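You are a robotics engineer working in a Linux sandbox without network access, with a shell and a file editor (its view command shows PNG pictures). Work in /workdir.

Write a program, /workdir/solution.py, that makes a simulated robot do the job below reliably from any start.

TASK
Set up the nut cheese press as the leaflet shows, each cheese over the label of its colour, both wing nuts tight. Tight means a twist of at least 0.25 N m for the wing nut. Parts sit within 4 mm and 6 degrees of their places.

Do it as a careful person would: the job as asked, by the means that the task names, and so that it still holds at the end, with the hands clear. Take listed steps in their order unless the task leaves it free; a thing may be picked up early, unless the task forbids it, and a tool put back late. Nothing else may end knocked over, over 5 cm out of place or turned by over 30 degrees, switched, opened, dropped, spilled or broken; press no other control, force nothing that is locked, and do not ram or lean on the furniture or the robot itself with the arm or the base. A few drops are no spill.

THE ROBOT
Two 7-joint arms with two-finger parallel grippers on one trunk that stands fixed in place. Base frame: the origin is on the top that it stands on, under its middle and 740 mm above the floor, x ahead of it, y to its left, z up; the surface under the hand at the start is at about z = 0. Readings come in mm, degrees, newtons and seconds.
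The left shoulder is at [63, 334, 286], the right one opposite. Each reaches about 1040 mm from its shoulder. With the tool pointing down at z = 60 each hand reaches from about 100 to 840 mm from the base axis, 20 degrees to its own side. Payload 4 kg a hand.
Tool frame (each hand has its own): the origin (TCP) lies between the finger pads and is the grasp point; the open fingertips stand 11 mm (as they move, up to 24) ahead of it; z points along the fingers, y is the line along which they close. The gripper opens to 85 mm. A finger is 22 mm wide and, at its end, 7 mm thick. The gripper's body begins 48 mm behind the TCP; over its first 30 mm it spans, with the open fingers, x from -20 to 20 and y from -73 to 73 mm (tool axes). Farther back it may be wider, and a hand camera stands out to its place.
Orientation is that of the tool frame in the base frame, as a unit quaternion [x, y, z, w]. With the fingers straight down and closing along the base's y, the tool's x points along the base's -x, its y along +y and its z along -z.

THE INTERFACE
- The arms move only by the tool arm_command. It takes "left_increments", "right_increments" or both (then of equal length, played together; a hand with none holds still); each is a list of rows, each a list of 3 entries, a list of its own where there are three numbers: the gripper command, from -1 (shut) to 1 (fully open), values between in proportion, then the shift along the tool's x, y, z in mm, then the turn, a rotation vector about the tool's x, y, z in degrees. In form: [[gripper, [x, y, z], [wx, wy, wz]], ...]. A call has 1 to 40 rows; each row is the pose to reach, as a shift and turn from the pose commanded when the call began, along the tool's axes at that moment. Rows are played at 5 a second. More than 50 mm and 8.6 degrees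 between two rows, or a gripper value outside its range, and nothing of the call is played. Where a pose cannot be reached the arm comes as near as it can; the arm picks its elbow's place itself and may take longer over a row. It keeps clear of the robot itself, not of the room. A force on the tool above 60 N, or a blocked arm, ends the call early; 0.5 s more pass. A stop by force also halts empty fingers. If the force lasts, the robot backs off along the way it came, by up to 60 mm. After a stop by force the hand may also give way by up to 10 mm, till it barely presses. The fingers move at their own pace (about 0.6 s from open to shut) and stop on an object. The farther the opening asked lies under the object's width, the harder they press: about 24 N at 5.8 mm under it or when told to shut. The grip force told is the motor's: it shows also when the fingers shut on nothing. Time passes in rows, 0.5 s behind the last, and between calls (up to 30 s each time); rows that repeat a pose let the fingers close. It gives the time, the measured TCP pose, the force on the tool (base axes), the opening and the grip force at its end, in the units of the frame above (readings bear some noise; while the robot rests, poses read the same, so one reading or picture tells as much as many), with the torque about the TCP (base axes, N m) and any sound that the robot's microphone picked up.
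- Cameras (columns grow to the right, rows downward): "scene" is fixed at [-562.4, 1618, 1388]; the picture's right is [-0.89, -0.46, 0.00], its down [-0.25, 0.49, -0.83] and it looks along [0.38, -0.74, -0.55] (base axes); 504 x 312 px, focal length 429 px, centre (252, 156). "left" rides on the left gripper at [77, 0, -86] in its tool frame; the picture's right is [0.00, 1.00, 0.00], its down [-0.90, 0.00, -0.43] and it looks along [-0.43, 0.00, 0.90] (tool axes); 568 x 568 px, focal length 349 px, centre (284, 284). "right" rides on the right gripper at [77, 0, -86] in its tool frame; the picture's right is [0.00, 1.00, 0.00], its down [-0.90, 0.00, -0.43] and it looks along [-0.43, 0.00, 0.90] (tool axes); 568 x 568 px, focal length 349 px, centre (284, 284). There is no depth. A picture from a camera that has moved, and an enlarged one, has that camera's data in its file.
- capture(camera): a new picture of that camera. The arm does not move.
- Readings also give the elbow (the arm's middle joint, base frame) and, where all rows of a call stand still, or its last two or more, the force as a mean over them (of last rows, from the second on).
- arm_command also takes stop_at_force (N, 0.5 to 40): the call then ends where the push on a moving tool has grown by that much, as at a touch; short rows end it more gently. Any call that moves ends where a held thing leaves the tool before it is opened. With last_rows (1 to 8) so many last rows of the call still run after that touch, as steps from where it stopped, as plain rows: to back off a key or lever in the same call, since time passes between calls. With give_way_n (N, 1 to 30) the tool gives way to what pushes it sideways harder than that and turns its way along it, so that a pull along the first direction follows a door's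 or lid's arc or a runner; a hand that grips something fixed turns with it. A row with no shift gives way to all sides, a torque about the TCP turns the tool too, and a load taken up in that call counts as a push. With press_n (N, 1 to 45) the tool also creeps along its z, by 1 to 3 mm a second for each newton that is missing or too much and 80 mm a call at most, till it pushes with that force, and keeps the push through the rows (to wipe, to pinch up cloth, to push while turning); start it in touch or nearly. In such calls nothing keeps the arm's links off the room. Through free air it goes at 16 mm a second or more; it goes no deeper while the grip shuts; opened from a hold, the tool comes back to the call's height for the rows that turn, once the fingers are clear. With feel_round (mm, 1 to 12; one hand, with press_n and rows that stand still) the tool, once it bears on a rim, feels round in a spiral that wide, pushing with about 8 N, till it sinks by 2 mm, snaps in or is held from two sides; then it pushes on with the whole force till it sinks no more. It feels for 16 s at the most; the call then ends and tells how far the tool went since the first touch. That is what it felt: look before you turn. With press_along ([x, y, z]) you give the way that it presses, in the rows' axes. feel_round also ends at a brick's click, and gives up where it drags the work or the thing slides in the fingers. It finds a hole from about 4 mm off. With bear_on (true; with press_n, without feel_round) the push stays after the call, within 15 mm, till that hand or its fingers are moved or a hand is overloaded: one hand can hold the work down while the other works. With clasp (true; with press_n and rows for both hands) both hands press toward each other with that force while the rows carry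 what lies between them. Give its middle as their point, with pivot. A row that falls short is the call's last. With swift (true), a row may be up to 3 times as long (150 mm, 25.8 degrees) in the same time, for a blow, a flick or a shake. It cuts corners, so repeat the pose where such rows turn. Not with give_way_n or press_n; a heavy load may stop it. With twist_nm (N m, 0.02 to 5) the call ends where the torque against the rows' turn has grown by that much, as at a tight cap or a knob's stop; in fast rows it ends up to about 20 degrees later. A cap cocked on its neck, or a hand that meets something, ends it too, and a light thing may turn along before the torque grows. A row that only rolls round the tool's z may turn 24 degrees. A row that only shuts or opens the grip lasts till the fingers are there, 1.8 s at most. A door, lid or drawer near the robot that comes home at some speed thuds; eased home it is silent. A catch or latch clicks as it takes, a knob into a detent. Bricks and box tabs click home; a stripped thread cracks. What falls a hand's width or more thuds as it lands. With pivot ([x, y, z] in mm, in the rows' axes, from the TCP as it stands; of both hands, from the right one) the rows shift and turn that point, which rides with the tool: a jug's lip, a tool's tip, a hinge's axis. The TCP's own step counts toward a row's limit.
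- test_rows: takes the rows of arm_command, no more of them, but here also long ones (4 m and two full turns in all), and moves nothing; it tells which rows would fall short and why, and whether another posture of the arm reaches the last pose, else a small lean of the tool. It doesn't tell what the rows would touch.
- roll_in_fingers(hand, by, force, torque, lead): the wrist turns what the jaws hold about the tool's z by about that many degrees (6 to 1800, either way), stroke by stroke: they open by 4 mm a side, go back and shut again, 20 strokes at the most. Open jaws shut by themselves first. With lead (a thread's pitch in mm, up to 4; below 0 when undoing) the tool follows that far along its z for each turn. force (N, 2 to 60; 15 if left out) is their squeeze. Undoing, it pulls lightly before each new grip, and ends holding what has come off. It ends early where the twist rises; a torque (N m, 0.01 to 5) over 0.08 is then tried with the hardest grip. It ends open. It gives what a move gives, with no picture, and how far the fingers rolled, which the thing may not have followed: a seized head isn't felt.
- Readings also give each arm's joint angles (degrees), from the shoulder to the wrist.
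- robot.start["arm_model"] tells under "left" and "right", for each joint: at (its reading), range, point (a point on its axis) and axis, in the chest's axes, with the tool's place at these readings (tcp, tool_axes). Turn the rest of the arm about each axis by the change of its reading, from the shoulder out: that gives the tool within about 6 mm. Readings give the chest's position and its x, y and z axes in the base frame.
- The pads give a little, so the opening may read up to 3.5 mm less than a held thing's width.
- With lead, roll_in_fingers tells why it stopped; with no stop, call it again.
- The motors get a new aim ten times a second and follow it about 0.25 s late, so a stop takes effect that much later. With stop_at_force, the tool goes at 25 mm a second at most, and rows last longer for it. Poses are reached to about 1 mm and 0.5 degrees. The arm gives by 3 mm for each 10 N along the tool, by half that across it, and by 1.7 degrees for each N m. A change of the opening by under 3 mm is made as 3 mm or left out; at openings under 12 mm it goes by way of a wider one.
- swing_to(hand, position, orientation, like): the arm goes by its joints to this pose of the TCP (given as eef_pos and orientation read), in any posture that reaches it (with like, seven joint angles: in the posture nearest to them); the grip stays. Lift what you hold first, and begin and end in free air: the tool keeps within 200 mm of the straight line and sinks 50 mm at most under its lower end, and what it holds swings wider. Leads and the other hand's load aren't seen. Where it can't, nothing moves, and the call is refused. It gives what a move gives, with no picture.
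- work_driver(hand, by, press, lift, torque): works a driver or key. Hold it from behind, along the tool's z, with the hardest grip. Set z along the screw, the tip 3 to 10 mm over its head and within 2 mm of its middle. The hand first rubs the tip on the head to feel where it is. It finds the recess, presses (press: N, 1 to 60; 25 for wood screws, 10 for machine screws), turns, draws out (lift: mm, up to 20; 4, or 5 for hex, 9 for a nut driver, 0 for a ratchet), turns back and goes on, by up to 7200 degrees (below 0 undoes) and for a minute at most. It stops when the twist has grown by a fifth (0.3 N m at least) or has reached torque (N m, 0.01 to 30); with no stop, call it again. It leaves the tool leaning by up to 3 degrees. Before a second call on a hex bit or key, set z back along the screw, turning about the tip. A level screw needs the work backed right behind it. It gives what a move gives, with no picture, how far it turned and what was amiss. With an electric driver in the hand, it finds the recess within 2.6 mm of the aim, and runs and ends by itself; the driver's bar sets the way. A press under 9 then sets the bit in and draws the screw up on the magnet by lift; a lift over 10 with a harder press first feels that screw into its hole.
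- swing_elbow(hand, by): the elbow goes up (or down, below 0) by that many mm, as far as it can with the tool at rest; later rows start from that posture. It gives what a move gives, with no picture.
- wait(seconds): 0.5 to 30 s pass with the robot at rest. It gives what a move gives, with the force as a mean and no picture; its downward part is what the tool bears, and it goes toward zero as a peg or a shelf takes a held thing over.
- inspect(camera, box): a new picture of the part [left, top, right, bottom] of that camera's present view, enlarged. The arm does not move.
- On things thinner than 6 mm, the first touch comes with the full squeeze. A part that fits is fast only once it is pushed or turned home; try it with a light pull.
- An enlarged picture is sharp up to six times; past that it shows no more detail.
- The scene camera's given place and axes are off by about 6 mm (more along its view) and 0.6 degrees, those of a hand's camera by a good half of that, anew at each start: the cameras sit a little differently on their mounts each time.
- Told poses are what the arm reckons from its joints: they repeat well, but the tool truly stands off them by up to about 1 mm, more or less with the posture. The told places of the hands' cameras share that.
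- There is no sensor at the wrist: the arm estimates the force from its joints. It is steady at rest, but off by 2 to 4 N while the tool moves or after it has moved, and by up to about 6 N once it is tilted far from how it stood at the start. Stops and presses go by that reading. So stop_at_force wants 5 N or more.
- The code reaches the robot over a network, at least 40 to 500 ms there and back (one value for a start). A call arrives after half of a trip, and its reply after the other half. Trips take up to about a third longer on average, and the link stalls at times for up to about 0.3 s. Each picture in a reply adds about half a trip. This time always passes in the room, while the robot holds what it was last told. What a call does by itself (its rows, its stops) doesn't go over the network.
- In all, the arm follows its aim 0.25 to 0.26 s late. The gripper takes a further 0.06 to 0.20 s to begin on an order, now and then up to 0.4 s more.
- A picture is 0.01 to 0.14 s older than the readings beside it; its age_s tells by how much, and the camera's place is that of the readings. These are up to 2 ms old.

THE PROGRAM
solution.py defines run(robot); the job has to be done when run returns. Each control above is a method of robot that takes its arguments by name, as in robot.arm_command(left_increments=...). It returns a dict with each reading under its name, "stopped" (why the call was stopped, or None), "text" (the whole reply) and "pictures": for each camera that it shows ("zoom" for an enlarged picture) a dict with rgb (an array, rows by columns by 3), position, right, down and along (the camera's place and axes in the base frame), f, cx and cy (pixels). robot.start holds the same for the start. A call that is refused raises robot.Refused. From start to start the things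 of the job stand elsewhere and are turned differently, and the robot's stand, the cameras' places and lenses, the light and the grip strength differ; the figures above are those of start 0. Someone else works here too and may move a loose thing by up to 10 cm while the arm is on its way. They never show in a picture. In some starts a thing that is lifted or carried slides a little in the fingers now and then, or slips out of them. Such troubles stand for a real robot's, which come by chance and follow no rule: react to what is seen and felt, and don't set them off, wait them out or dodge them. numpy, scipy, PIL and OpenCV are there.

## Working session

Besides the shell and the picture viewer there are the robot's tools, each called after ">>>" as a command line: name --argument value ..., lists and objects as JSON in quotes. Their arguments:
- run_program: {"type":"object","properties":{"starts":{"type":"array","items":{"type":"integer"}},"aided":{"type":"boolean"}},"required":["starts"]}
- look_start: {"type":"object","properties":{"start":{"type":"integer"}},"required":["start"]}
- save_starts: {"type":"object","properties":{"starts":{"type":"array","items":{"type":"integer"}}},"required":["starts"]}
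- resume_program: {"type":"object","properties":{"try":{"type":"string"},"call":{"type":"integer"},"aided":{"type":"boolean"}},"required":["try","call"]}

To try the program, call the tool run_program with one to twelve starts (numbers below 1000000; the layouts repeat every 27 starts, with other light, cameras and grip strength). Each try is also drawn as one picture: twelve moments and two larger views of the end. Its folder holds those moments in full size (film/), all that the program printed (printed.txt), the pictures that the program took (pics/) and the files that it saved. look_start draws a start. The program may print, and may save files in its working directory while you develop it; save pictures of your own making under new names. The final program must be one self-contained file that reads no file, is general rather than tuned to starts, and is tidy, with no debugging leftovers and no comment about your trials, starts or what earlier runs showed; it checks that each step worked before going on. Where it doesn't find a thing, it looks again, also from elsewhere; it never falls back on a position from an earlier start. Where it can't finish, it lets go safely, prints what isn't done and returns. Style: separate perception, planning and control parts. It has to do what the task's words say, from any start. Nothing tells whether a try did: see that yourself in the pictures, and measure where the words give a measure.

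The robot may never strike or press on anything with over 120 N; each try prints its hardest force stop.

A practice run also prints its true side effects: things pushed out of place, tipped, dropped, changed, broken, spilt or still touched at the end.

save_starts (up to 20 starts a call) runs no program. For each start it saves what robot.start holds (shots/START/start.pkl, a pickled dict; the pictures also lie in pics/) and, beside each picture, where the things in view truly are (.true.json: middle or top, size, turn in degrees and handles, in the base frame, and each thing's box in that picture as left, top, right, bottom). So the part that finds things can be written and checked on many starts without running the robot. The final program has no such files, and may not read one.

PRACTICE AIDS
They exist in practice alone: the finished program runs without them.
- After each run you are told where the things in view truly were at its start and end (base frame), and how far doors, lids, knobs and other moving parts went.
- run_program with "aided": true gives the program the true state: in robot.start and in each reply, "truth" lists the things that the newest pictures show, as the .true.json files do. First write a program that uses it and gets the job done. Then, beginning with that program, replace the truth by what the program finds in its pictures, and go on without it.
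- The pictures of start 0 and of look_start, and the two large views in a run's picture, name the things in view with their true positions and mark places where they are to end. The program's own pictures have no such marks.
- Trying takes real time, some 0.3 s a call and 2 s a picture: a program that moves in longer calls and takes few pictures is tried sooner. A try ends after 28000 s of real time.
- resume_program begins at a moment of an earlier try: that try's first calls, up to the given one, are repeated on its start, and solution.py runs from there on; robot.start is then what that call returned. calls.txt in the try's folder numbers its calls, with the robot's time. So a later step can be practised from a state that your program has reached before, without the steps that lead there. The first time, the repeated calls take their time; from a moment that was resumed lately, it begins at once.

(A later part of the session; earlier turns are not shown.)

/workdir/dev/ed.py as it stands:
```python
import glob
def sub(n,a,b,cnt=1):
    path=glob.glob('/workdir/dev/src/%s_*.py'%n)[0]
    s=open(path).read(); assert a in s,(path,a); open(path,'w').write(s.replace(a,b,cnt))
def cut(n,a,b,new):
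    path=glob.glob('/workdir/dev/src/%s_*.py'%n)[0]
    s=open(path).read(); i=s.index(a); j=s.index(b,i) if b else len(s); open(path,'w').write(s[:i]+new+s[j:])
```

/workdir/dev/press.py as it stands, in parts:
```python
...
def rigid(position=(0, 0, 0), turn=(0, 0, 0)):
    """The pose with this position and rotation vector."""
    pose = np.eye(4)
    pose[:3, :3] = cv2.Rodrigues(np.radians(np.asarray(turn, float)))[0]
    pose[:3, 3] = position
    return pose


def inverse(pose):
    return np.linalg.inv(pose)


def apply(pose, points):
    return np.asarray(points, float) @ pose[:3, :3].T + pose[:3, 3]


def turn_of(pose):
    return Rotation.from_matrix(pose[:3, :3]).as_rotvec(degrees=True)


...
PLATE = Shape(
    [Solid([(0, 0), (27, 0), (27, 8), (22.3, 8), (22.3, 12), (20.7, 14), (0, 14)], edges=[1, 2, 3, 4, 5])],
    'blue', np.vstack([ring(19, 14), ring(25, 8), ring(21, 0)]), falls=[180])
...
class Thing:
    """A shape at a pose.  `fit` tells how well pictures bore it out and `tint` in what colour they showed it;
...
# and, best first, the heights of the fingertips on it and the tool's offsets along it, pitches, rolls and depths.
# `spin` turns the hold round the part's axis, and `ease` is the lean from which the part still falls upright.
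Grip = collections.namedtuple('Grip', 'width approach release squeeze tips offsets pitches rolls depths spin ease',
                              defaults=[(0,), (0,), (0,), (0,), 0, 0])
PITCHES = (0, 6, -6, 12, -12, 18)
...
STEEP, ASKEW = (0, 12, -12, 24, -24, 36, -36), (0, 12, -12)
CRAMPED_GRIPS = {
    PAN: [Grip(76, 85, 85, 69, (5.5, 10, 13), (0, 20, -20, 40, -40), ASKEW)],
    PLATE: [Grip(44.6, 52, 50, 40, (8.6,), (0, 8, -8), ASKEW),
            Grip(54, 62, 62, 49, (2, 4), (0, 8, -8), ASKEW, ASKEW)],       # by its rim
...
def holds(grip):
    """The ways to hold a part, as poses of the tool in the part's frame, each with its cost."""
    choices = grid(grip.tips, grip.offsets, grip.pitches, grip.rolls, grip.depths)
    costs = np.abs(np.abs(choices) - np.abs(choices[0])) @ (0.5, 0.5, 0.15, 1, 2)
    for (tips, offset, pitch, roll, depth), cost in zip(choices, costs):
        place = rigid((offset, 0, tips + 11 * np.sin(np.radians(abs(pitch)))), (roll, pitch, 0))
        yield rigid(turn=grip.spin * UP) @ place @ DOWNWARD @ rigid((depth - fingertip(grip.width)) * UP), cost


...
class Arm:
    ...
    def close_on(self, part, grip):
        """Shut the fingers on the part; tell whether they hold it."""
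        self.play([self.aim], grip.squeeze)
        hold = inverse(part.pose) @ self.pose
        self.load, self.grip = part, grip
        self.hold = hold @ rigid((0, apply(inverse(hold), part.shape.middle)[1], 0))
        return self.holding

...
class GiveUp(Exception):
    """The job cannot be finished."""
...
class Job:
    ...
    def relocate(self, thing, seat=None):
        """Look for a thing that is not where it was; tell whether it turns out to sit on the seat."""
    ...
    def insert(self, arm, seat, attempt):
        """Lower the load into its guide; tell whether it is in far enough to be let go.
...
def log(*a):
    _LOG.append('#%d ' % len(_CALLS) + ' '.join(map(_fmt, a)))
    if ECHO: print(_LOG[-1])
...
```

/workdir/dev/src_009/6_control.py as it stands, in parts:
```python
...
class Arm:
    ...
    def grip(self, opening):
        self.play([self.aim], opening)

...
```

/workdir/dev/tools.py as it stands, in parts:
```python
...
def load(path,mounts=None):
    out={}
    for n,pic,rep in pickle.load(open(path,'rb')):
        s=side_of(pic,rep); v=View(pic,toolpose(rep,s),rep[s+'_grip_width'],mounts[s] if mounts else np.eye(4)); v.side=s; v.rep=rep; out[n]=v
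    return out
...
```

```bash
cd /workdir; ls dev; cat dev/mkdrill.py; cat dev/build.py; ls dev/*res*; cat dev/resume*.py | head -60
```

```text
base.py
build.py
drill.py
drill2.py
drill3.py
ed.py
ev.py
ev2.py
final.py
harness.py
meas.py
meas2.py
meas3.py
mkdrill.py
mont.py
press.py
profile_map.py
replay.py
src
src_009
src_010
src_011
src_012
src_013
src_014
src_024
src_025
survey.py
t_unwind.py
tools.py
"""usage: mkdrill.py START:KINDS ...   (KINDS: A pan/plates/moulds, B cheeses/plungers, C bar/springs/nuts)"""
import sys,pickle,glob
table={}
for a in sys.argv[1:]:
    n,k=a.split(':'); f=glob.glob(f'/workdir/shots/{n}/start.pkl')
    s=pickle.load(open(f[0],'rb')) if f else pickle.load(open(sorted(glob.glob(f'/workdir/runs/0*_start{n}/calls.pkl'))[0],'rb'))[0]
    table[tuple(round(x) for x in (*s['left_eef_pos'],*s['right_eef_pos']))]=k
import time
open('/workdir/dev/drill3.py','w').write('''
_TABLE = %r
_SEED = %d
_KINDS = {'A': ('drip pan', 'drain plate', 'mould'), 'B': ('cheese', 'plunger'), 'C': ('bar', 'spring', 'wing nut'), 'P': ('drip pan',), 'R': ('bar',), 'S': ('spring', 'wing nut')}
_D = {'names': (), 'done': [], 'carry': False}
_init2 = Job.__init__
def _init3(self, robot):
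    _init2(self, robot)
    here = np.array([*robot.start['left_eef_pos'], *robot.start['right_eef_pos']])
    key = min(_TABLE, key=lambda k: np.abs(here - k).max())
    if np.abs(here - key).max() < 1.6:
        _D['names'] = sum((_KINDS[k] for k in _TABLE[key]), ()); _D['rng'] = np.random.default_rng([_SEED, *np.abs(key)])
    log('drill', _D['names'])
Job.__init__ = _init3
_travel, _carry, _each, _tighten = Job.travel, Job.carry, Job.install_each, Job.tighten
def _carry2(self, arm, seat):
    _D['carry'] = True
    try: return _carry(self, arm, seat)
    finally: _D['carry'] = False
def _travel2(self, arm, goal, opening=None):
    part = arm.load
    if (part and _D['carry'] and part.name in _D['names'] and part not in _D['done'] and np.linalg.norm((goal - arm.pose)[:3, 3]) > 100
            and _D['rng'].random() < (1 if part.shape in (PAN, BAR) else 0.8)):
        _D['done'].append(part)
        def play(poses, openings=None, **guards):
            del arm.play
            k = int(_D['rng'].integers(2, len(poses)))
            poses = (list(poses) + [poses[-1]] * 3)[:k + 2]
            arm.play(poses, [arm.opening] * (k - 1) + [min(85, arm.width + 7)] * 3)
            log('DRILL', part.name, k, part.middle)
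            return 'DRILL drop of the ' + part.name
        arm.play = play
    return _travel(self, arm, goal, opening)
def _each2(self, shape, seats):
    parts = _each(self, shape, seats)
    if _D['names'] and parts[0].name == _D['names'][-1]: raise GiveUp('DRILL OVER')
    return parts
Job.travel, Job.carry, Job.install_each = _travel2, _carry2, _each2
''' % (table,int(time.time())%100000))
import glob,sys
src=''.join(open(f).read() for f in sorted(glob.glob('/workdir/dev/src/[0-9]*.py')))
dev=src+open('/workdir/dev/harness.py').read()
open('/workdir/dev/press.py','w').write(dev)
final=''.join(l for l in src.splitlines(True) if not l.rstrip().endswith('#DEV'))
open('/workdir/dev/final.py','w').write(final)
if len(sys.argv)>1 and sys.argv[0].endswith('build.py'):
    open('/workdir/solution.py','w').write(final if sys.argv[1]=='final' else dev+''.join(open(f).read() for f in sys.argv[2:]))
dev/press.pycat: 'dev/resume*.py': No such file or directory
```

```bash
cd /workdir; cat dev/replay.py; echo ------; cat dev/t_unwind.py | head -40; echo -----; cat dev/drill2.py | head -60
```

```text
"""Replay a recorded try offline with the present solution.py; writes states.pkl and replay log into /tmp/replay/NAME."""
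import sys, os, pickle, cv2, importlib.util
cv2.setNumThreads(1)
name=sys.argv[1]; d='/workdir/runs/'+name
start,calls=pickle.load(open(d+'/calls.pkl','rb'))
spec=importlib.util.spec_from_file_location('sol',sys.argv[2] if len(sys.argv)>2 else '/workdir/solution.py'); sol=importlib.util.module_from_spec(spec); sys.modules['sol']=sol; spec.loader.exec_module(sol)
class Fake:
    class Refused(Exception): pass
    def __init__(s): s.start=start; s.k=0
    def __getattr__(s,n):
        def call(**kw):
            c=calls[s.k]; s.k+=1
            assert c[0]==n,(s.k,c[0],n)
            r=dict(c[2]); r['pictures']={k:{**v,'rgb':cv2.imdecode(v['rgb'],1)} for k,v in r.get('pictures',{}).items()}
            return r
        return call
os.makedirs('/tmp/replay/'+name,exist_ok=True); os.chdir('/tmp/replay/'+name)
sol.run(Fake())
------


def _t(job):
    global ECHO; ECHO = True
    job.travel(job.right, hand_pose((420, -340, 265, 170, 0, 0)), 85)
    print(job.right.joints)
Job.assemble = _t
-----


def _drill(job):
    job.survey()
    for part in [t for t in job.scene.things if tipped(t)]:
        log('===== DRILL', part.name, part.middle, lean_of(part.pose))
        for _ in range(4):
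            if not job.shift_aside(part):
                log('DRILL no room'); break
            job.relocate(part)
            log('DRILL state', part.name, part.middle, lean_of(part.pose), truth_gap(part))
            if not tipped(part): break
    print(*[l for l in _LOG if 'DRILL' in l or 'MISHAP' in l or ' held ' in l or 'grasp ' in l and 'grasp  ' not in l], sep='\n')
Job.assemble = _drill
```

```bash
cd /workdir; cat > dev/mkres.py <<'E'
"""usage: mkres.py RUN:n[:installs] ...  (n a capture call; resume at call n-1) -> dev/res.py"""
import sys,pickle,base64,zlib
table=[]
for a in sys.argv[1:]:
    r,n,*more=a.split(':'); n=int(n); st=pickle.load(open(f'/workdir/runs/{r}/states.pkl','rb'))[n]
    def plain(x):
        import numpy as np
        if isinstance(x,np.ndarray): return x.tolist()
        if isinstance(x,np.generic): return x.item()
        if isinstance(x,dict): return {k:plain(v) for k,v in x.items()}
        if isinstance(x,(list,tuple)): return [plain(v) for v in x]
        return x
    table.append((plain(st),int(more[0]) if more else 1))
open('/workdir/dev/res.py','w').write('''
_RES = %r
_Q = []; _LEFT = [0]
def _restore(job):
    st, _LEFT[0] = min(_RES, key=lambda e: sum(np.abs(np.array(e[0]['arms'][a.side]['pose']) - a.pose).sum() for a in (job.left, job.right)))
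    def un(p):
        t = Thing(p[0], globals()[p[1]], np.array(p[2])); t.fit, t.tint = p[3], np.array(p[4]); return t
    sc = job.scene
    sc.things = [un(p) for p in st['things']]; sc.fixtures = [un(p) for p in st['fixtures']]
    _Q[:] = [sc.things[k] for k in st['press']]; sc.press = [_Q.pop(0)]; job.labels = np.array(st['labels'])
    for a in (job.left, job.right):
        s = st['arms'][a.side]; a.mount = np.array(s['mount']); a.opening = s['opening']; a.aim = np.array(s['aim'])
        log('mount', a.mount[:3, 3], turn_of(a.mount))
Job.survey = _restore
_install = Job.install
def _install2(job, part, seat):
    if _Q: return job.scene.press.append(_Q.pop(0))
    if not _LEFT[0]: raise GiveUp('RESUME OVER')
    if len(_CALLS) == 0: job.relocate(part)
    _LEFT[0] -= 1
    return _install(job, part, seat)
Job.install = _install2
''' % table)
E
cat > /tmp/e2.py <<'E'
import sys; sys.path.insert(0,'/workdir/dev')
from ed import *
sub(5,'''# `spin` turns the hold round the part's axis, and `ease` is the lean from which the part still falls upright.
Grip = collections.namedtuple('Grip', 'width approach release squeeze tips offsets pitches rolls depths spin ease',
                              defaults=[(0,), (0,), (0,), (0,), 0, 0])''','''# `aside` moves the hold off the part's axis and `spin` turns it round that; `ease` is the lean from which the part
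# still falls upright.
Grip = collections.namedtuple(
    'Grip', 'width approach release squeeze tips offsets pitches rolls depths aside spin ease',
    defaults=[(0,), (0,), (0,), (0,), 0, 0, 0])''')
sub(5,'''(0, 20, -20, 40, -40), ASKEW)],
    PLATE''','''(0, 20, -20, 40, -40), ASKEW),
          Grip(4, 14, 14, 0, (9.5,), (0, 20, -20, 40, -40), ASKEW, (-5,), aside=36)],       # by a wall
    PLATE''')
sub(5,"place = rigid((offset, 0, tips","place = rigid((offset, grip.aside, tips")
sub(6,"apply(inverse(hold), part.shape.middle)[1], 0))","apply(inverse(hold), part.shape.middle)[1] + grip.aside, 0))")
E
python /tmp/e2.py; python dev/build.py dev; python /tmp/k1.py | head -16; grep -n "^#4[0-3] \|^#20[2-6] " runs/025_start8/log.txt runs/025_start22/log.txt | grep -v "peak\|fallen" | cut -c1-130 | head -20
```

```text
025_start8 [437.67  16.64  21.91] 17.597648802060146
   0.27398109436035156 None
      (np.float64(7.771603512410003), np.False_, array([392.36, -33.13,  15.43]), array([430.58, -25.17,  44.12, 271.13,   8.98, -17.23]))
      (np.float64(7.929229635023255), np.True_, array([392.04, -33.48,  15.27]), array([430.58, -25.17,  44.12,  91.13,   8.98, -17.23]))
      (np.float64(8.799615554291762), np.False_, array([392.76, -13.16,  14.4 ]), array([430.98,  -5.2 ,  43.09, 271.13,   8.98, -17.23]))
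      (np.float64(8.827428400316712), np.False_, array([392.77, -12.62,  14.37]), array([430.7 , -19.12,  43.81,  87.46, -15.38, -16.86]))
   0.2703385353088379 (array([466.44,  17.92,  57.9 , 269.17,  -3.15, -12.3 ]), array([  0.  , -38.18,  34.38]))
025_start8 [438.1   15.92  22.27] 17.843515831347073
   0.02897810935974121 None
      (np.float64(8.133780391131946), np.False_, array([392.67, -33.65,  15.07]), array([430.74, -26.06,  44.05, 270.9 ,   9.44, -17.6 ]))
      (np.float64(8.296478413372864), np.True_, array([392.35, -33.99,  14.9 ]), array([430.74, -26.06,  44.05,  90.9 ,   9.44, -17.6 ]))
      (np.float64(8.976916050054239), np.False_, array([393.14, -13.67,  14.22]), array([431.21,  -6.09,  43.21, 270.9 ,   9.44, -17.6 ]))
      (np.float64(8.999727069093296), np.False_, array([393.15, -13.13,  14.2 ]), array([430.89, -20.02,  43.8 ,  87.15, -14.94, -17.13]))
   0.03261899948120117 (array([466.66,  16.78,  58.44, 268.92,  -2.67, -12.63]), array([ -0.  , -38.18,  34.38]))
025_start22 [335.65 -47.25  48.01] 5.479707018558206
   3.1129086017608643 (array([317.3 , -43.4 ,  79.16, 181.63, -10.87, -30.82]), array([-21.15,   4.38,  41.24]))
runs/025_start8/log.txt:159:#41    l t=124.7 n=16 [415.6   4.8 156.8  29.9  -0.2  -0.2] e [-0.42  0.66 -0.5 ] [-0.2 -0.2 -0.1] w 8
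runs/025_start8/log.txt:160:#42 elbow 11.71
runs/025_start8/log.txt:161:#43 check drip pan 0.23 [-0.67  1.76 -0.22] 2.40 | err [-92.1 -33.9   2.3] tilt 18
runs/025_start8/log.txt:202:#43 sought drip pan 0.69 [438.1   15.92  22.27] 17.84 | err [ 1.1 -0.1 -2.7] tilt 18
runs/025_start22/log.txt:119:#40    l t=97.3 n=1 [366.  -80.6  62.2 131.6   0.3   0. ] e [-0.03  0.6  -0.41] [0.3 0.  0.2] w 44.80
runs/025_start22/log.txt:120:#40 entry [-0.12 -0.31 -7.49] 0.12
runs/025_start22/log.txt:121:#41    l t=98.8 n=4 [366.3 -81.6  53.9 131.6   0.1  -0. ] e [ 0.39 -0.09  0.77] [ 0.1 -0.   0.2] w 44
runs/025_start22/log.txt:122:#41 seat drain plate [-0.45  0.77 -1.19] [-0.1 -0.1  2.3]
runs/025_start22/log.txt:123:#42    l t=100.3 n=4 [365.9 -81.2 109.1 131.6   0.1  -0. ] e [-0.01  0.31  0.97] [ 0.1 -0.   0.2] w 5
runs/025_start22/log.txt:124:#43 check drain plate 0.67 [ 0.18 -1.03 -0.48] 0.09 | err [-0.6 -0.3 -0.2] tilt 0
runs/025_start22/log.txt:125:#43 ===== drain plate
runs/025_start22/log.txt:126:#43 grasp drain plate 1.37 [360.5  295.14  34.97 135.     0.     0.  ]
runs/025_start22/log.txt:1597:#202    r t=616.0 n=2 [335.8 -71.7 196.7  90.3   0.3  -0.2] e [-0.32  0.08  0.77] [ 0.3 -0.2  0.3] w
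runs/025_start22/log.txt:1598:#203    r t=617.3 n=2 [335.1 -73.3 165.6  90.2   0.2   0. ] e [-0.55 -1.05 -0.4 ] [0.2 0.  0.2] w 85
runs/025_start22/log.txt:1599:#205    r t=621.3 n=16 [357.1 -35.3 166.3 210.1  -0.1   0.1] e [-0.2  -0.55  0.3 ] [-0.1  0.1  0.1] 
runs/025_start22/log.txt:1600:#206 check cheese 0.12 [ 1.62  0.54 -2.5 ] 0.13 | err [37.9 29.3 -2.2] tilt 6
runs/025_start22/log.txt:1766:#206 sought cheese 0.64 [335.54 -47.35  48.17] 5.50 | err [ 0.5 -1.3 -0.8] tilt 6
runs/025_start22/log.txt:1767:#206 grasp cheese inf False
runs/025_start22/log.txt:1768:#206 grasp cheese inf False
runs/025_start22/log.txt:1769:#206 grasp cheese inf False
```

```bash
cd /workdir; python dev/mkres.py 025_start8:43 025_start22:206 025_start25:315 025_start26:315; python dev/build.py dev dev/res.py
```

```text
(no output)
```

>>> resume_program --try "025_start8" --call 42 --aided true

```text
start 8: the program ran to its end; ended at 1805 s after 318 calls; force stops 0; side effects: none; picture: runs/033_start8/film.png
truly, at the start (base frame, mm): press slab middle [345.0, -20.0, 78.0], turned -90.0 degrees; drip pan middle [449.0, 289.0, 13.0], turned -87.0 degrees; drain plate middle [355.0, 369.0, 11.0], turned -87.0 degrees; cheese mould middle [268.0, 365.0, 28.0], turned -87.0 degrees; paprika nut cheese middle [265.0, -322.0, 16.0], turned -90.0 degrees; press plunger middle [343.0, -237.0, 24.0], turned -90.0 degrees; drain plate middle [359.0, 284.0, 11.0], turned -87.0 degrees; cheese mould middle [272.0, 280.0, 28.0], turned -87.0 degrees; plain nut cheese middle [266.0, -407.0, 16.0], turned -90.0 degrees; press plunger middle [343.0, -322.0, 24.0], turned -90.0 degrees; drain plate middle [363.0, 199.0, 11.0], turned -87.0 degrees; herb nut cheese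 middle [265.0, -237.0, 16.0], turned -90.0 degrees; press plunger middle [344.0, -407.0, 24.0], turned -90.0 degrees; press bar middle [475.0, -321.0, 24.0], turned -90.0 degrees; press spring middle [477.0, -56.0, 15.0], turned 39.0 degrees; press spring middle [413.0, -271.0, 19.0], turned -90.0 degrees
truly, at the end (base frame, mm): press slab middle [345.0, -20.0, 78.0], turned -90.0 degrees; drip pan middle [198.0, -20.0, 9.0], turned -90.0 degrees; drain plate middle [355.0, 369.0, 11.0], turned -87.0 degrees; cheese mould middle [268.0, 365.0, 28.0], turned -87.0 degrees; paprika nut cheese middle [265.0, -322.0, 16.0], turned -90.0 degrees; press plunger middle [343.0, -237.0, 24.0], turned -90.0 degrees; drain plate middle [359.0, 284.0, 11.0], turned -87.0 degrees; cheese mould middle [272.0, 280.0, 28.0], turned -87.0 degrees; plain nut cheese middle [266.0, -407.0, 16.0], turned -90.0 degrees; press plunger middle [343.0, -322.0, 24.0], turned -90.0 degrees; drain plate middle [363.0, 199.0, 11.0], turned -87.0 degrees; cheese mould middle [276.0, 195.0, 28.0], turned -87.0 degrees; herb nut cheese middle [265.0, -237.0, 16.0], turned -90.0 degrees; press plunger middle [344.0, -407.0, 24.0], turned -90.0 degrees; press bar middle [475.0, -321.0, 24.0], turned -90.0 degrees; press spring middle [413.0, -271.0, 19.0], turned -90.0 degrees
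Trying again: things do not stay in their places
Trying again: things do not stay in their places
Trying again: things do not stay in their places
Trying again: things do not stay in their places
Trying again: things do not stay in their places
Trying again: things do not stay in their places
Trying again: things do not stay in their places
Trying again: things do not stay in their places
Trying again: things do not stay in their places
26, in back_off
    arm.play(arm.line(shifted(arm.aim, 30 * UP), 15))
    ~~~~~~~~^^^^^^^^^^^^^^^^^^^^^^^^^^^^^^^^^^^^^^^^^
  File "solution.py", line 1302, in play
    reply = self.order('arm_command', **{f'{self.side}_increments': rows}, **guards)
  File "solution.py", line 1264, in order
    return getattr(self.robot, control)(**arguments)
           ~~~~~~~~~~~~~~~~~~~~~~~~~~~~^^^^^^^^^^^^^
  File "solution.py", line 1932, in call
    if (r.get('time_s') or 0) > _CAP: raise RuntimeError('time cap')
                                      ^^^^^^^^^^^^^^^^^^^^^^^^^^^^^^
RuntimeError: time cap
```

>>> resume_program --try "025_start22" --call 205 --aided true

```text
start 22: the program ran to its end; ended at 1002 s after 68 calls; force stops 0; side effects: pr cheese2 broken; picture: runs/034_start22/film.png
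truly, at the start (base frame, mm): press slab middle [370.0, -16.0, 78.0], turned -94.0 degrees; drip pan middle [451.0, 296.0, 13.0], turned -90.0 degrees; drain plate middle [361.0, 380.0, 11.0], turned -90.0 degrees; cheese mould middle [274.0, 380.0, 28.0], turned -90.0 degrees; paprika nut cheese middle [270.0, -320.0, 16.0], turned -90.0 degrees; press plunger middle [348.0, -235.0, 24.0], turned -90.0 degrees; drain plate middle [361.0, 295.0, 11.0], turned -90.0 degrees; cheese mould middle [274.0, 295.0, 28.0], turned -90.0 degrees; plain nut cheese middle [270.0, -405.0, 16.0], turned -90.0 degrees; press plunger middle [348.0, -320.0, 24.0], turned -90.0 degrees; drain plate middle [362.0, 210.0, 11.0], turned -90.0 degrees; cheese mould middle [275.0, 210.0, 28.0], turned -90.0 degrees; herb nut cheese middle [270.0, -235.0, 16.0], turned -90.0 degrees; press plunger middle [348.0, -405.0, 24.0], turned -90.0 degrees; press bar middle [493.0, -363.0, 24.0], turned 95.0 degrees; press spring middle [466.0, 37.0, 15.0], turned 103.0 degrees
truly, at the end (base frame, mm): press slab middle [370.0, -16.0, 78.0], turned -94.0 degrees; drip pan middle [370.0, -16.0, 28.0], turned -94.0 degrees; paprika nut cheese middle [270.0, -320.0, 16.0], turned -90.0 degrees; press plunger middle [348.0, -235.0, 24.0], turned -90.0 degrees; press plunger middle [348.0, -320.0, 24.0], turned -90.0 degrees; cheese mould middle [367.0, -83.0, 55.0], turned -4.0 degrees; press plunger middle [348.0, -405.0, 24.0], turned -90.0 degrees; press bar middle [493.0, -363.0, 24.0], turned 95.0 degrees; press spring middle [418.0, -270.0, 19.0], turned -90.0 degrees; wing nut middle [418.0, -338.0, 15.0], turned -90.0 degrees; wing nut middle [418.0, -412.0, 15.0], turned -90.0 degrees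; cheese tray middle [370.0, -320.0, 8.0], turned -90.0 degrees; mould tray middle [366.0, 295.0, 7.0], turned -90.0 degrees; kitchen roll middle [660.0, 370.0, 115.0], turned -120.0 degrees; lid middle [665.0, -490.0, 126.0], turned -105.0 degrees; stoneware jar middle [665.0, -490.0, 61.0], turned -105.0 degrees
Trying again: the cheese is not where it was
Not done, as RESUME OVER (parts not in place: bar, plunger, plunger, plunger, cheese, spring, spring, wing nut, wing nut; wing nuts not tight: 2)
```

>>> resume_program --try "025_start25" --call 314 --aided true

```text
start 25: the program ran to its end; ended at 1150 s after 63 calls; force stops 0; side effects: none; picture: runs/035_start25/film.png
truly, at the start (base frame, mm): press slab middle [345.0, -20.0, 78.0], turned -90.0 degrees; drip pan middle [442.0, 304.0, 13.0], turned -95.0 degrees; drain plate middle [359.0, 396.0, 11.0], turned -95.0 degrees; cheese mould middle [272.0, 403.0, 28.0], turned -95.0 degrees; paprika nut cheese middle [270.0, -320.0, 16.0], turned -90.0 degrees; press plunger middle [348.0, -235.0, 24.0], turned -90.0 degrees; drain plate middle [352.0, 311.0, 11.0], turned -95.0 degrees; cheese mould middle [265.0, 318.0, 28.0], turned -95.0 degrees; plain nut cheese middle [270.0, -405.0, 16.0], turned -90.0 degrees; press plunger middle [348.0, -320.0, 24.0], turned -90.0 degrees; drain plate middle [345.0, 227.0, 11.0], turned -95.0 degrees; cheese mould middle [258.0, 234.0, 28.0], turned -95.0 degrees; herb nut cheese middle [270.0, -235.0, 16.0], turned -90.0 degrees; press plunger middle [348.0, -405.0, 24.0], turned -90.0 degrees; press bar middle [472.0, -386.0, 24.0], turned 92.0 degrees; press spring middle [433.0, -70.0, 15.0], turned 43.0 degrees
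truly, at the end (base frame, mm): press slab middle [345.0, -20.0, 78.0], turned -90.0 degrees; drip pan middle [345.0, -20.0, 28.0], turned -90.0 degrees; cheese mould middle [344.0, 46.0, 55.0], turned 175.0 degrees; press plunger middle [344.0, 46.0, 81.0], turned -92.0 degrees; press bar middle [345.0, -19.0, 109.0], turned 90.0 degrees; press spring middle [346.0, -136.0, 132.0], turned -143.0 degrees; press spring middle [345.0, 96.0, 132.0], turned 29.0 degrees; wing nut middle [418.0, -338.0, 15.0], turned -90.0 degrees; wing nut middle [418.0, -412.0, 15.0], turned -90.0 degrees; cheese tray middle [370.0, -320.0, 8.0], turned -90.0 degrees; mould tray middle [357.0, 311.0, 7.0], turned -95.0 degrees; kitchen roll middle [660.0, 370.0, 115.0], turned -120.0 degrees; lid middle [665.0, -490.0, 126.0], turned -105.0 degrees; stoneware jar middle [665.0, -490.0, 61.0], turned -105.0 degrees; napkin middle [386.0, -644.0, 19.0], its own corners [[339.0, -664.0, 1.0], [288.0, -597.0, 1.0], [383.0, -563.0, 1.0], [473.0, -733.0, 1.0]], 26% lying open; lid middle [665.0, -630.0, 143.0], turned -112.0 degrees
Trying again: the fingers missed the spring
Trying again: the spring is not where it was
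Trying again: the arm has fallen short
Trying again: the arm has fallen short
Not done, as RESUME OVER (parts not in place: wing nut, wing nut; wing nuts not tight: 2)
```

>>> resume_program --try "025_start26" --call 314 --aided true

```text
start 26: the program ran to its end; ended at 1144 s after 159 calls; force stops 0; side effects: none; picture: runs/036_start26/film.png
truly, at the start (base frame, mm): press slab middle [371.0, -12.0, 78.0], turned -84.0 degrees; drip pan middle [436.0, 298.0, 13.0], turned -86.0 degrees; drain plate middle [341.0, 377.0, 11.0], turned -86.0 degrees; cheese mould middle [254.0, 371.0, 28.0], turned -86.0 degrees; paprika nut cheese middle [264.0, -323.0, 16.0], turned -90.0 degrees; press plunger middle [342.0, -238.0, 24.0], turned -90.0 degrees; drain plate middle [346.0, 292.0, 11.0], turned -86.0 degrees; cheese mould middle [260.0, 286.0, 28.0], turned -86.0 degrees; plain nut cheese middle [264.0, -408.0, 16.0], turned -90.0 degrees; press plunger middle [342.0, -323.0, 24.0], turned -90.0 degrees; drain plate middle [352.0, 207.0, 11.0], turned -86.0 degrees; herb nut cheese middle [264.0, -238.0, 16.0], turned -90.0 degrees; press plunger middle [342.0, -408.0, 24.0], turned -90.0 degrees; press bar middle [474.0, -323.0, 24.0], turned -90.0 degrees; press spring middle [433.0, -234.0, 19.0], turned 16.0 degrees; press spring middle [412.0, -273.0, 19.0], turned -90.0 degrees
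truly, at the end (base frame, mm): press slab middle [370.0, -12.0, 78.0], turned -84.0 degrees; drip pan middle [370.0, -12.0, 28.0], turned -84.0 degrees; cheese mould middle [364.0, 53.0, 55.0], turned -126.0 degrees; paprika nut cheese middle [364.0, 54.0, 49.0], turned -95.0 degrees; press plunger middle [378.0, -77.0, 81.0], turned -99.0 degrees; cheese mould middle [370.0, -11.0, 55.0], turned -50.0 degrees; press plunger middle [371.0, -12.0, 81.0], turned -87.0 degrees; drain plate middle [377.0, -78.0, 30.0], turned -72.0 degrees; cheese mould middle [378.0, -77.0, 55.0], turned -65.0 degrees; herb nut cheese middle [378.0, -76.0, 49.0], turned -73.0 degrees; press plunger middle [363.0, 53.0, 81.0], turned -86.0 degrees; press bar middle [370.0, -11.0, 109.0], turned -84.0 degrees; press spring middle [382.0, -127.0, 132.0], turned 35.0 degrees; press spring middle [359.0, 103.0, 131.0], turned -95.0 degrees; wing nut middle [381.0, -127.0, 158.0], turned -58.0 degrees; cheese tray middle [364.0, -323.0, 8.0], turned -90.0 degrees
The press is set up, with both wing nuts tight.
```

```bash
cd /workdir; grep -v "peak\| find \|fallen" runs/033_start8/log.txt | head -64 | cut -c1-190; echo; grep -v "peak\| find \|fallen\|grasp  " runs/035_start25/log.txt | sed -n 8,75p | cut -c1-200
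```

```text
#0 mount [-1.36 -0.11 -1.81] [-0.31  0.13 -0.29]
#0 mount [5.92 3.08 3.78] [ 0.19 -0.15 -0.1 ]
#1    l t=128.6 n=1 [416.    4.5 157.   30.1  -0.2  -0.2] e [-0.02  0.36 -0.3 ] [-0.2 -0.2  0.1] w 83.50 0.10 F [-0.4 -1.2 -0.6] Tz 0.01 sw 12 q7 97 
#3    l t=132.6 n=16 [460.1   4.5 157.4 150.1   0.1  -0. ] e [0.77 0.36 0.1 ] [ 0.1 -0.   0.1] w 83.50 0.00 F [ 0.5 -2.2 -1.3] Tz 0.08 sw -6 q7 -2 
#4 sought drip pan 0.72 [437.15  16.37  24.35] 18.08 | err [ 0.1  0.4 -0.7] tilt 18
#4 ===== drip pan
#4 grasp drip pan inf False
#4 grasp drip pan inf False
#4 grasp drip pan inf False
#4 grasp drip pan inf False
#4 grasp drip pan 4.21 [465.54  17.06  60.65 268.74  -2.59 -12.88]
#5    l t=166.8 n=18 [465.3  17.3 167.7 268.9  -2.9 -13. ] e [-0.24  0.24 -0.23] [-0.3 -0.1  0.2] w 14.40 0.10 F [-0.1 -0.7 -0.2] Tz 0.00 sw -26 q7 -104 
#6 elbow -2.33
#7 follow drip pan 0.73 [439.83  16.07  15.71] [ 0.06  0.1  -0.51] | err [ 0.2  0.6 -1.2] tilt 18 88.82
#8    l t=171.4 n=2 [465.   17.9  86.2 269.1  -2.5 -12.6] e [ 0.15  0.25 -0.06] [-0.   0.2  0. ] w 14.40 0.00 F [ 0.8 -2.8  1.8] Tz 0.18 sw -4 q7 -132 
#9    l t=173.2 n=6 [466.   17.6  60.6 269.1  -2.6 -12.7] e [ 0.74 -0.04  0.32] [-0.1  0.2  0. ] w 14.40 0.00 F [ 1.5 -2.9  0.4] Tz 0.23 sw -3 q7 -134 stop_at_force
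#10    l t=174.3 n=1 [465.9  17.7  60.2 269.3  -2.7 -12.8] e [ 0.64  0.06 -0.08] [-0.2  0.1  0.2] w 3.10 30.80 F [ 0.8 -1.9  0.4] Tz 0.17 sw -3 q7 -134 
#11 held drip pan 0.60 [ 0.11  0.03 -1.69] [ 0.   -0.47 -0.04] | err [ 0.8  0.7 -1.5] tilt 15
#12    l t=181.5 n=14 [236.3 -19.4  49.6 269.8   0.1   5.1] e [-0.15  0.64  0.09] [-0.  -0.2 -0.3] w 3.10 30.50 F [ 0.7 -1.9 -0.7] Tz 0.00 sw 2 q7 -144 
#13    l t=183.2 n=5 [237.  -19.9  34.3 269.8   0.4   5.3] e [0.55 0.14 4.79] [ 0.3 -0.1 -0.2] w 3.10 30.40 F [ 0.3  0.3 -2.6] Tz 0.09 sw 2 q7 -144 stop_at_force stopped in row 5 (left hand)
#14    l t=184.8 n=4 [237.1 -19.4  89.4 269.9   0.2   5.2] e [0.65 0.64 0.1 ] [ 0.1 -0.1 -0.1] w 13.90 0.10 F [ 1.   0.  -0.8] Tz 0.07 sw 1 q7 -144 
#15    l t=186.6 n=5 [199.4   5.8 153.  269.9  -0.2   0. ] e [ 0.83  0.38 -0.43] [-0.2  0.  -0.1] w 85.20 0.00 F [ 0.9 -1.7 -1.2] Tz 0.11 sw 0 q7 -156 
#17    l t=190.6 n=16 [220.3 -31.5 152.6 149.6   0.1  -0. ] e [ 0.08  0.58 -0.83] [ 0.1 -0.  -0.4] w 85.20 0.10 F [-0.4 -2.6 -0.2] Tz 0.10 sw 14 q7 -51 
#18 check drip pan 0.17 [-1.8   0.16  1.95] 3.47 | err [145.    0.8  20.5] tilt 0
#18 sought drip pan 0.68 [197.72 -19.33   8.55] 0.00 | err [-0.3  0.7 -0.4] tilt 0
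#19    l t=219.6 n=7 [345.5  97.2 195.2 149.7  -0.1   0.1] e [ 0.43  0.89 -0.3 ] [-0.1  0.1 -0.3] w 85.20 0.00 F [-0.6 -1.4 -0.7] Tz 0.00 sw 10 q7 -19 
#20 rod 0.75 [0.16 0.18 0.  ] [345.23  96.49   0.  ]
#21    l t=222.5 n=6 [ 346.2 -134.9  196.1  149.8    0.1    0.1] e [0.75 0.61 0.6 ] [ 0.1  0.1 -0.2] w 85.20 0.00 F [ 1.9 -1.7 -0.2] Tz 0.04 sw 18 q7 -40 
#22 rod 0.69 [-0.14 -0.02  0.  ] [ 345.31 -135.53    0.  ]
#22 grasp drip pan 3.30 [197.72 -17.81  21.13  90.07  -6.    -0.01]
#23    l t=226.6 n=11 [198.2 -18.  128.3  90.   -5.8  -0. ] e [ 0.48 -0.19 -0.11] [ 0.2  0.  -0.1] w 85.20 0.00 F [ 1.3 -2.9  0.3] Tz -0.09 sw 19 q7 -2 
#24 elbow 2.98
#25 follow drip pan 0.70 [197.62 -19.59   0.  ] [-0.1  -0.26  0.  ] | err [-0.4  0.4 -0.4] tilt 0 89.99
#25 stray drain plate 0.04 | err [-0.4  0.9  0. ] tilt 0
#26    l t=232.1 n=10 [363.5 175.2 153.8  89.9  -0.1   0.2] e [0.93 0.27 0.13] [-0.1  0.2 -0.1] w 85.20 0.10 F [-0.4 -1.6 -1.1] Tz -0.02 sw -1 q7 67 
#28    l t=236.1 n=16 [384.6 212.1 153.2 210.1  -0.1  -0. ] e [ 0.38 -0.33 -0.47] [-0.1 -0.   0.1] w 85.20 0.10 F [ 0.8 -1.2  1. ] Tz 0.04 sw -11 q7 -33 
#29 sought drain plate 0.65 [362.61 199.79  11.  ] 0.00 | err [-0.4  0.8  0. ] tilt 0
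#29 grasp drip pan 4.50 [197.62 -18.07  21.13  89.99  -6.     0.  ]
#30    l t=266.1 n=21 [198.3 -17.5 127.9  89.9  -5.9  -0.1] e [ 0.68  0.57 -0.51] [ 0.1 -0.1 -0.1] w 85.20 0.00 F [ 1.1 -1.7 -1.1] Tz 0.03 sw 1 q7 28 
#31 follow drip pan 0.70 [197.75 -19.3    0.  ] [0.12 0.3  0.  ] | err [-0.3  0.7 -0.4] tilt 0 90.03
#31 stray drain plate 0.05 | err [-0.4  0.8  0. ] tilt 0
#32    l t=269.6 n=10 [363.6 174.7 153.7  89.9  -0.2  -0.1] e [ 0.99 -0.09  0.03] [-0.2 -0.1 -0.1] w 85.20 0.10 F [ 1.2 -1.7 -0.1] Tz -0.04 sw -3 q7 69 
#34    l t=273.5 n=16 [384.4 212.4 153.5 209.9  -0.2  -0.2] e [ 0.14  0.11 -0.17] [-0.2 -0.2 -0.1] w 85.20 0.00 F [ 0.7 -0.7 -1. ] Tz 0.02 sw -14 q7 -29 
#35 sought drain plate 0.65 [362.65 199.72  11.  ] 0.00 | err [-0.3  0.7  0. ] tilt 0
#35 grasp drip pan 4.50 [197.75 -17.77  21.13  90.03  -6.    -0.  ]
#36    l t=302.2 n=21 [198.1 -17.5 128.3  90.   -5.9  -0.2] e [ 0.35  0.27 -0.11] [ 0.1 -0.2 -0. ] w 85.20 0.00 F [ 0.6 -1.8  1.5] Tz -0.03 sw -1 q7 30 
#37 follow drip pan 0.70 [197.85 -19.46   0.  ] [ 0.11 -0.16  0.  ] | err [-0.1  0.5 -0.4] tilt 0 89.98
#37 stray drain plate 0.04 | err [-0.3  0.7  0. ] tilt 0
#38    l t=305.6 n=10 [363.3 175.1 152.9  90.   -0.    0. ] e [ 0.65  0.38 -0.77] [-0.  0.  0.] w 85.20 0.00 F [ 1.2 -2.5 -0.2] Tz 0.01 sw -4 q7 71 
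#40    l t=309.6 n=16 [385.1 212.7 152.6 210.2  -0.2   0.2] e [ 0.8   0.48 -1.07] [-0.2  0.2  0.2] w 85.20 0.00 F [ 1.5 -2.7 -1. ] Tz 0.02 sw -17 q7 -26 
#41 sought drain plate 0.65 [362.75 199.96  11.  ] 0.00 | err [-0.2  1.   0. ] tilt 0
#41 grasp drip pan 4.50 [197.85 -17.93  21.13  89.98  -6.     0.  ]
#42    l t=342.6 n=21 [198.4 -17.4 127.7  89.9  -5.9  -0.1] e [ 0.55  0.53 -0.71] [ 0.1 -0.1 -0.1] w 85.20 0.10 F [-0.6 -1.5  1.4] Tz -0.05 sw -3 q7 35 
#43 follow drip pan 0.69 [197.93 -19.76   0.  ] [ 0.07 -0.3   0.  ] | err [-0.1  0.2 -0.4] tilt 0 89.99
#43 stray drain plate 0.05 | err [-0.2  1.   0. ] tilt 0
#44    l t=346.5 n=10 [363.5 174.9 153.5  89.8   0.    0.2] e [ 0.75 -0.06 -0.17] [ 0.   0.2 -0.2] w 85.20 0.10 F [-0.6 -0.7  1.5] Tz -0.02 sw -6 q7 74 
#46    l t=350.5 n=16 [385.6 212.3 153.2 210.    0.2   0.2] e [ 1.2  -0.16 -0.47] [0.2 0.2 0. ] w 85.20 0.00 F [-0.3 -3.1 -0.7] Tz 0.06 sw -21 q7 -21 
#47 elbow -8.27
#48 sought drain plate 0.64 [362.59 199.8   11.  ] 0.00 | err [-0.4  0.8  0. ] tilt 0
#48 MISHAP things do not stay in their places
#49    l t=383.3 n=2 [385.1 211.9 184.2 210.   -0.1  -0. ] e [ 0.7  -0.56  0.53] [-0.1 -0.   0. ] w 85.20 0.20 F [ 2.1 -1.3 -1.9] Tz -0.07 sw -7 q7 -40 
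#50    l t=385.9 n=9 [220.8  -7.1 152.3 209.9   0.1   0. ] e [ 1.22  0.16 -0.55] [ 0.1  0.  -0.1] w 85.20 0.00 F [ 1.1 -2.3  0.4] Tz 0.01 sw -5 q7 -86 
#52    l t=389.9 n=16 [198.9 -45.3 152.8  90.2   0.1  -0.1] e [ 0.97 -0.54 -0.05] [ 0.1 -0.1  0.2] w 85.20 0.00 F [ 0.8 -1.8 -0.9] Tz -0.01 sw 8 q7 12 
#53 check drip pan 0.16 [-2.15 -0.62  2.97] 2.00 | err [144.8  -0.2  21.5] tilt 0

#4 grasp spring inf False
#4 grasp spring inf False
#4 grasp spring 48.95 [395.98  60.74  86.61 192.05  -8.73  31.7 ]
#5    r t=961.4 n=18 [396.5  60.2 146.4 192.1  -8.8  31.5] e [ 0.52 -0.54 -0.21] [-0.1 -0.2  0.1] w 25.10 0.10 F [ 0.6 -0.2  1.3] Tz -0.02 sw -19 q7 -36 
#6 elbow -9.99
#7 follow spring 0.69 [378.64  55.15  36.85] [0.81 0.08 0.  ] | err [ 31.8 191.4 -82. ] tilt 180 -2.33
#8    r t=965.2 n=1 [397.   60.5 112.3 192.   -8.8  31.6] e [ 0.12 -0.65 -0.62] [-0.1 -0.2  0. ] w 25.10 0.00 F [ 0.3 -1.  -0.4] Tz 0.02 sw -10 q7 -31 
#9    r t=967.4 n=6 [397.1  61.1  86.9 192.1  -8.8  31.4] e [ 0.42 -0.36 -0.33] [-0.1 -0.3  0.1] w 25.10 0.10 F [ 1.5 -2.3  0.8] Tz -0.22 sw -10 q7 -30 stop_at_force
#10    r t=968.8 n=1 [397.   61.2  87.2 192.1  -8.8  31.4] e [ 0.32 -0.26 -0.03] [-0.1 -0.3  0.1] w 12.40 0.10 F [ 1.4 -2.3  0.8] Tz -0.22 sw -10 q7 -30 
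#10 MISHAP the fingers missed the spring
#11    r t=970.5 n=3 [396.6  61.  117.2 192.1  -8.7  31.3] e [-0.08 -0.46 -0.03] [ 0.1 -0.4  0.1] w 25.10 0.10 F [-1.2  0.3  0.4] Tz -0.09 sw -10 q7 -31 
#12    r t=973.3 n=8 [402.7  55.1 167.1 180.2  -0.2   0.1] e [-0.08 -0.32  0.09] [-0.2  0.1  0.2] w 85.30 0.10 F [-1.7 -1.7  0.2] Tz -0.05 sw -2 q7 -49 
#14    r t=979.1 n=20 [364.8  76.7 166.6 300.3   0.1  -0.1] e [-0.48 -0.37 -0.41] [ 0.1 -0.1  0.3] w 84.80 0.00 F [ 0.7 -1.1 -0.2] Tz -0.15 sw -21 q7 50 
#15 elbow -1.00
#16 sought spring 0.65 [377.44  55.18  51.17] 4.88 | err [ 31.4 191.2 -81.8] tilt 180
#17    r t=998.4 n=1 [365.2  76.7 166.9 300.    0.1   0.1] e [ 0.26 -0.13 -0.16] [ 0.1  0.1 -0. ] w 85.30 0.10 F [-0.1 -0.9  0.4] Tz -0.13 sw -1 q7 67 
#19    r t=1004.1 n=20 [402.3  55.3 167.3 179.9   0.    0.1] e [-0.14  0.12  0.24] [ 0.   0.1 -0.1] w 84.80 0.10 F [ 1.1 -0.4  0.7] Tz 0.10 sw 17 q7 -32 
#20 check spring 0.10 [2.61 2.66 4.41] 0.21 | err [  1.3 234.9   2.6] tilt 180
#20 sought spring 0.68 [377.5   55.03  51.41] 4.50 | err [ 31.5 191.  -81.6] tilt 180
#20 grasp spring inf False
#20 grasp spring inf False
#20 grasp spring inf False
#20 grasp spring 36.28 [392.7   59.67  71.54 373.35  -7.17  19.11]
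#21    r t=1030.3 n=35 [392.9  59.2 131.3 373.3  -7.1  19.1] e [ 0.2  -0.47 -0.24] [ 0.1 -0.  -0.1] w 24.80 0.10 F [-0.8 -0.1 -0.8] Tz 0.07 sw -19 q7 141 
#22 elbow -9.32
#23 follow spring 0.09 [375.19  56.09  77.8 ] [-3.36  1.44 40.55] | err [ 29.2 192.1 -41. ] tilt 180 -1.12
#23 MISHAP the spring is not where it was
#24    r t=1034.5 n=2 [392.7  59.5 161.7 373.3  -7.1  19.1] e [-0.   -0.17  0.16] [ 0.1 -0.  -0.1] w 24.80 0.10 F [ 0.1 -0.6  1.1] Tz -0.03 sw -10 q7 146 
#25    r t=1036.8 n=6 [352.8  54.7 186.7 359.9   0.    0.1] e [ 0.3  -0.33  0.17] [ 0.   0.1 -0.1] w 85.30 0.00 F [-0.8  0.4  0.1] Tz -0.03 sw -4 q7 125 
#27    r t=1041.8 n=16 [390.6  77.2 186.5 240.1   0.1   0.2] e [ 0.6   0.52 -0.03] [0.1 0.2 0.1] w 85.30 0.00 F [-1.9 -1.4  0.1] Tz 0.00 sw 14 q7 22 
#28 sought spring 0.78 [376.4   54.08  47.94] 4.75 | err [ 30.4 190.1 -85.1] tilt 180
#29    r t=1050.5 n=1 [388.9  75.6 186.6 240.3   0.    0.2] e [-0.   -0.13  0.07] [0.  0.2 0.3] w 85.30 0.00 F [-1.8 -1.5 -0.1] Tz -0.01 sw 14 q7 22 
#31    r t=1055.9 n=18 [389.2  32.  166.2 120.   -0.1  -0.1] e [ 0.3  -0.43  0.22] [-0.1 -0.1 -0. ] w 85.30 0.00 F [-0.6 -0.8  1. ] Tz -0.07 sw 35 q7 -76 
#32 elbow 13.73
#33 check spring 0.07 [ 5.37 -1.91  3.36] 0.52 | err [  4.1 230.3   1.6] tilt 180
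#33 sought spring 0.73 [377.1   55.41  50.72] 3.90 | err [ 31.1 191.4 -82.3] tilt 180
#33 grasp spring inf False
#33 grasp spring inf False
#33 grasp spring inf False
#33 grasp spring 39.04 [396.79  61.28  70.42 194.22  -9.95  31.09]
#34    r t=1086.3 n=15 [397.   60.8 130.9 194.1  -9.7  31.1] e [ 0.21 -0.48  0.48] [ 0.2 -0.  -0.1] w 24.80 0.00 F [0.4 0.3 3.3] Tz 0.02 sw -1 q7 -26 
#35 follow spring 0.64 [378.28  54.89  36.55] [ 0.24 -0.29  0.  ] | err [ 31.3 191.1 -82.3] tilt 180 -0.14
#36    r t=1088.5 n=1 [396.9  61.   96.1 194.1  -9.7  31.1] e [ 0.08 -0.47  0.16] [ 0.2 -0.  -0.3] w 24.80 0.00 F [-0.4 -0.1  1.2] Tz -0.07 sw -1 q7 -25 
#37    r t=1090.7 n=6 [397.3  61.3  69.8 194.2  -9.8  31.1] e [ 0.34 -0.17 -0.47] [ 0.1 -0.  -0.2] w 24.80 0.10 F [ 1.1 -0.2  1.5] Tz -0.06 sw -2 q7 -25 stop_at_force
#38    r t=1092.0 n=1 [397.3  61.3  70.3 194.7 -10.1  31. ] e [ 0.34 -0.17  0.03] [0.1 0.  0.3] w 15.90 14.40 F [ 1.2 -0.6  1.6] Tz -0.12 sw -2 q7 -24 
#39 held spring 0.57 [ 0.4  -0.05  0.53] [ 2.03 -7.35 -0.02] | err [ 31.4 191.2 -82.9] tilt 180
#40    r t=1099.9 n=24 [455.   75.4  46.9 285.5 -42.1 -11.6] e [-0.51 -0.03 -0.2 ] [-0.1 -0.1 -0. ] w 15.90 13.80 F [-0.1 -1.4  1.6] Tz 0.02 sw -2 q7 42 
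#41    r t=1101.9 n=5 [455.9  75.5  29.7 285.2 -42.4 -11.5] e [0.39 0.07 2.6 ] [-0.3 -0.2 -0.2] w 15.90 14.10 F [-3.  -1.8  6.7] Tz 0.13 sw -2 q7 41 stop_at_force
#42    r t=1104.3 n=4 [455.3  75.2  81.8 285.8 -42.  -11.5] e [-0.21 -0.23 -0.3 ] [0.  0.2 0.2] w 25.10 0.00 F [ 0.3 -0.9 -0.1] Tz -0.13 sw -2 q7 44 
#43    r t=1105.7 n=11 [455.3  75.8 105.1 285.8 -41.9 -11.6] e [  5.44   2.18 -49.54] [-40.2 -16.7 -13.5] w 25.10 0.10 F [-0.1 -1.1  0.3] Tz -0.13 sw -2 q7 45 
#44    r t=1107.3 n=2 [455.3  75.4 104.6 285.7 -42.  -11.5] e [  0.   -0.4 -30.5] [-0.1  0.  -0.2] w 85.30 0.00 F [-0.2 -0.8  1. ] Tz -0.10 sw -2 q7 45 
#46    r t=1109.3 n=21 [455.4  75.4 104.7 285.7 -42.  -11.5] e [-31.96  23.43 -49.94] [-39.7  30.5  99.9] w 85.30 0.10 F [-0.2 -0.6  0.9] Tz -0.10 sw -1 q7 45 
#47    r t=1110.4 n=2 [455.4  75.4 104.6 285.7 -42.  -11.5] e [  0.    0.  -30.1] [-0. -0.  0.] w 85.30 0.10 F [-0.1 -0.6  0.7] Tz -0.11 sw -1 q7 45 
#48 sought spring 0.73 [461.29  49.14  13.2 ] 0.00 | err [ 115.3  185.1 -119.8] tilt 180
#48 grasp spring 58.69 [461.29  49.14  29.96 300.    -0.    -0.  ]
#49    r t=1122.0 n=9 [461.1  49.2  90.8 299.9  -0.2  -0.3] e [-0.19  0.06  0.84] [-0.2 -0.3 -0.1] w 30.00 0.10 F [ 0.4 -2.9  2.5] Tz -0.02 sw -15 q7 64 
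#50 follow spring 0.79 [461.48  48.81  -1.  ] [ 0.19 -0.33  0.  ] | err [ 115.5  184.8 -119.8] tilt 180 0.00
#51    r t=1124.1 n=1 [462.3  49.6  56.2 299.9  -0.3  -0.2] e [0.63 0.86 1.08] [-0.3 -0.2 -0.2] w 30.00 0.00 F [ 1.4 -1.5  1. ] Tz -0.01 sw -15 q7 64 
#52    r t=1126.2 n=6 [461.3  48.1  29.5 299.9  -0.1  -0.2] e [0.44 0.15 0.62] [-0.1 -0.2 -0.2] w 30.00 0.00 F [ 0.  -0.7 -0.5] Tz 0.06 sw -14 q7 63 stop_at_force
#53    r t=1127.7 n=1 [461.4  48.1  29.5 299.9  -0.1  -0.2] e [0.54 0.15 0.62] [-0.1 -0.2 -0.2] w 16.70 18.60 F [ 0.1 -0.6 -0.3] Tz 0.05 sw -14 q7 63 
#54    r t=1132.1 n=11 [356.1 105.3 211.2 344.8  -0.2  -0.4] e [ 0.1  -0.22  0.15] [-0.2 -0.2 -0.1] w 16.70 19.00 F [0.6 0.2 0.6] Tz 0.03 sw -23 q7 93 
#55 elbow -1.41
#56 held spring 0.64 [ 0.59 -0.5  -0.93] [-0.46 -0.27 -0.  ] | err [  8.8 241.7  62.9] tilt 180
#56 rod 0.68 [-0.35 -0.44  0.  ] [344.29  95.76   0.  ]
#57    r t=1137.3 n=1 [344.7  96.  201.9 344.8  -0.1  -0.5] e [-0.64  0.34  0.07] [-0.1 -0.2 -0.1] w 16.70 18.40 F [ 0.1 -0.5  0.4] Tz -0.06 sw -2 q7 108 
#58    r t=1138.4 n=1 [345.9  96.2 190.7 344.7  -0.   -0.3] e [-0.03  0.54  0.69] [-0.1 -0.1 -0.2] w 16.70 18.20 F [-1.1  0.1  0.6] Tz -0.09 sw -2 q7 108 
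#58 entry [ -0.55  -0.21 -44.12] 45.33
#59    r t=1141.4 n=10 [345.4  96.2 145.9 344.7  -0.1  -0.5] e [0.02 0.74 2.01] [-0.1 -0.2 -0.2] w 16.70 18.30 F [ 0.  -1.6  4.1] Tz 0.05 sw -1 q7 109 stop_at_force
```

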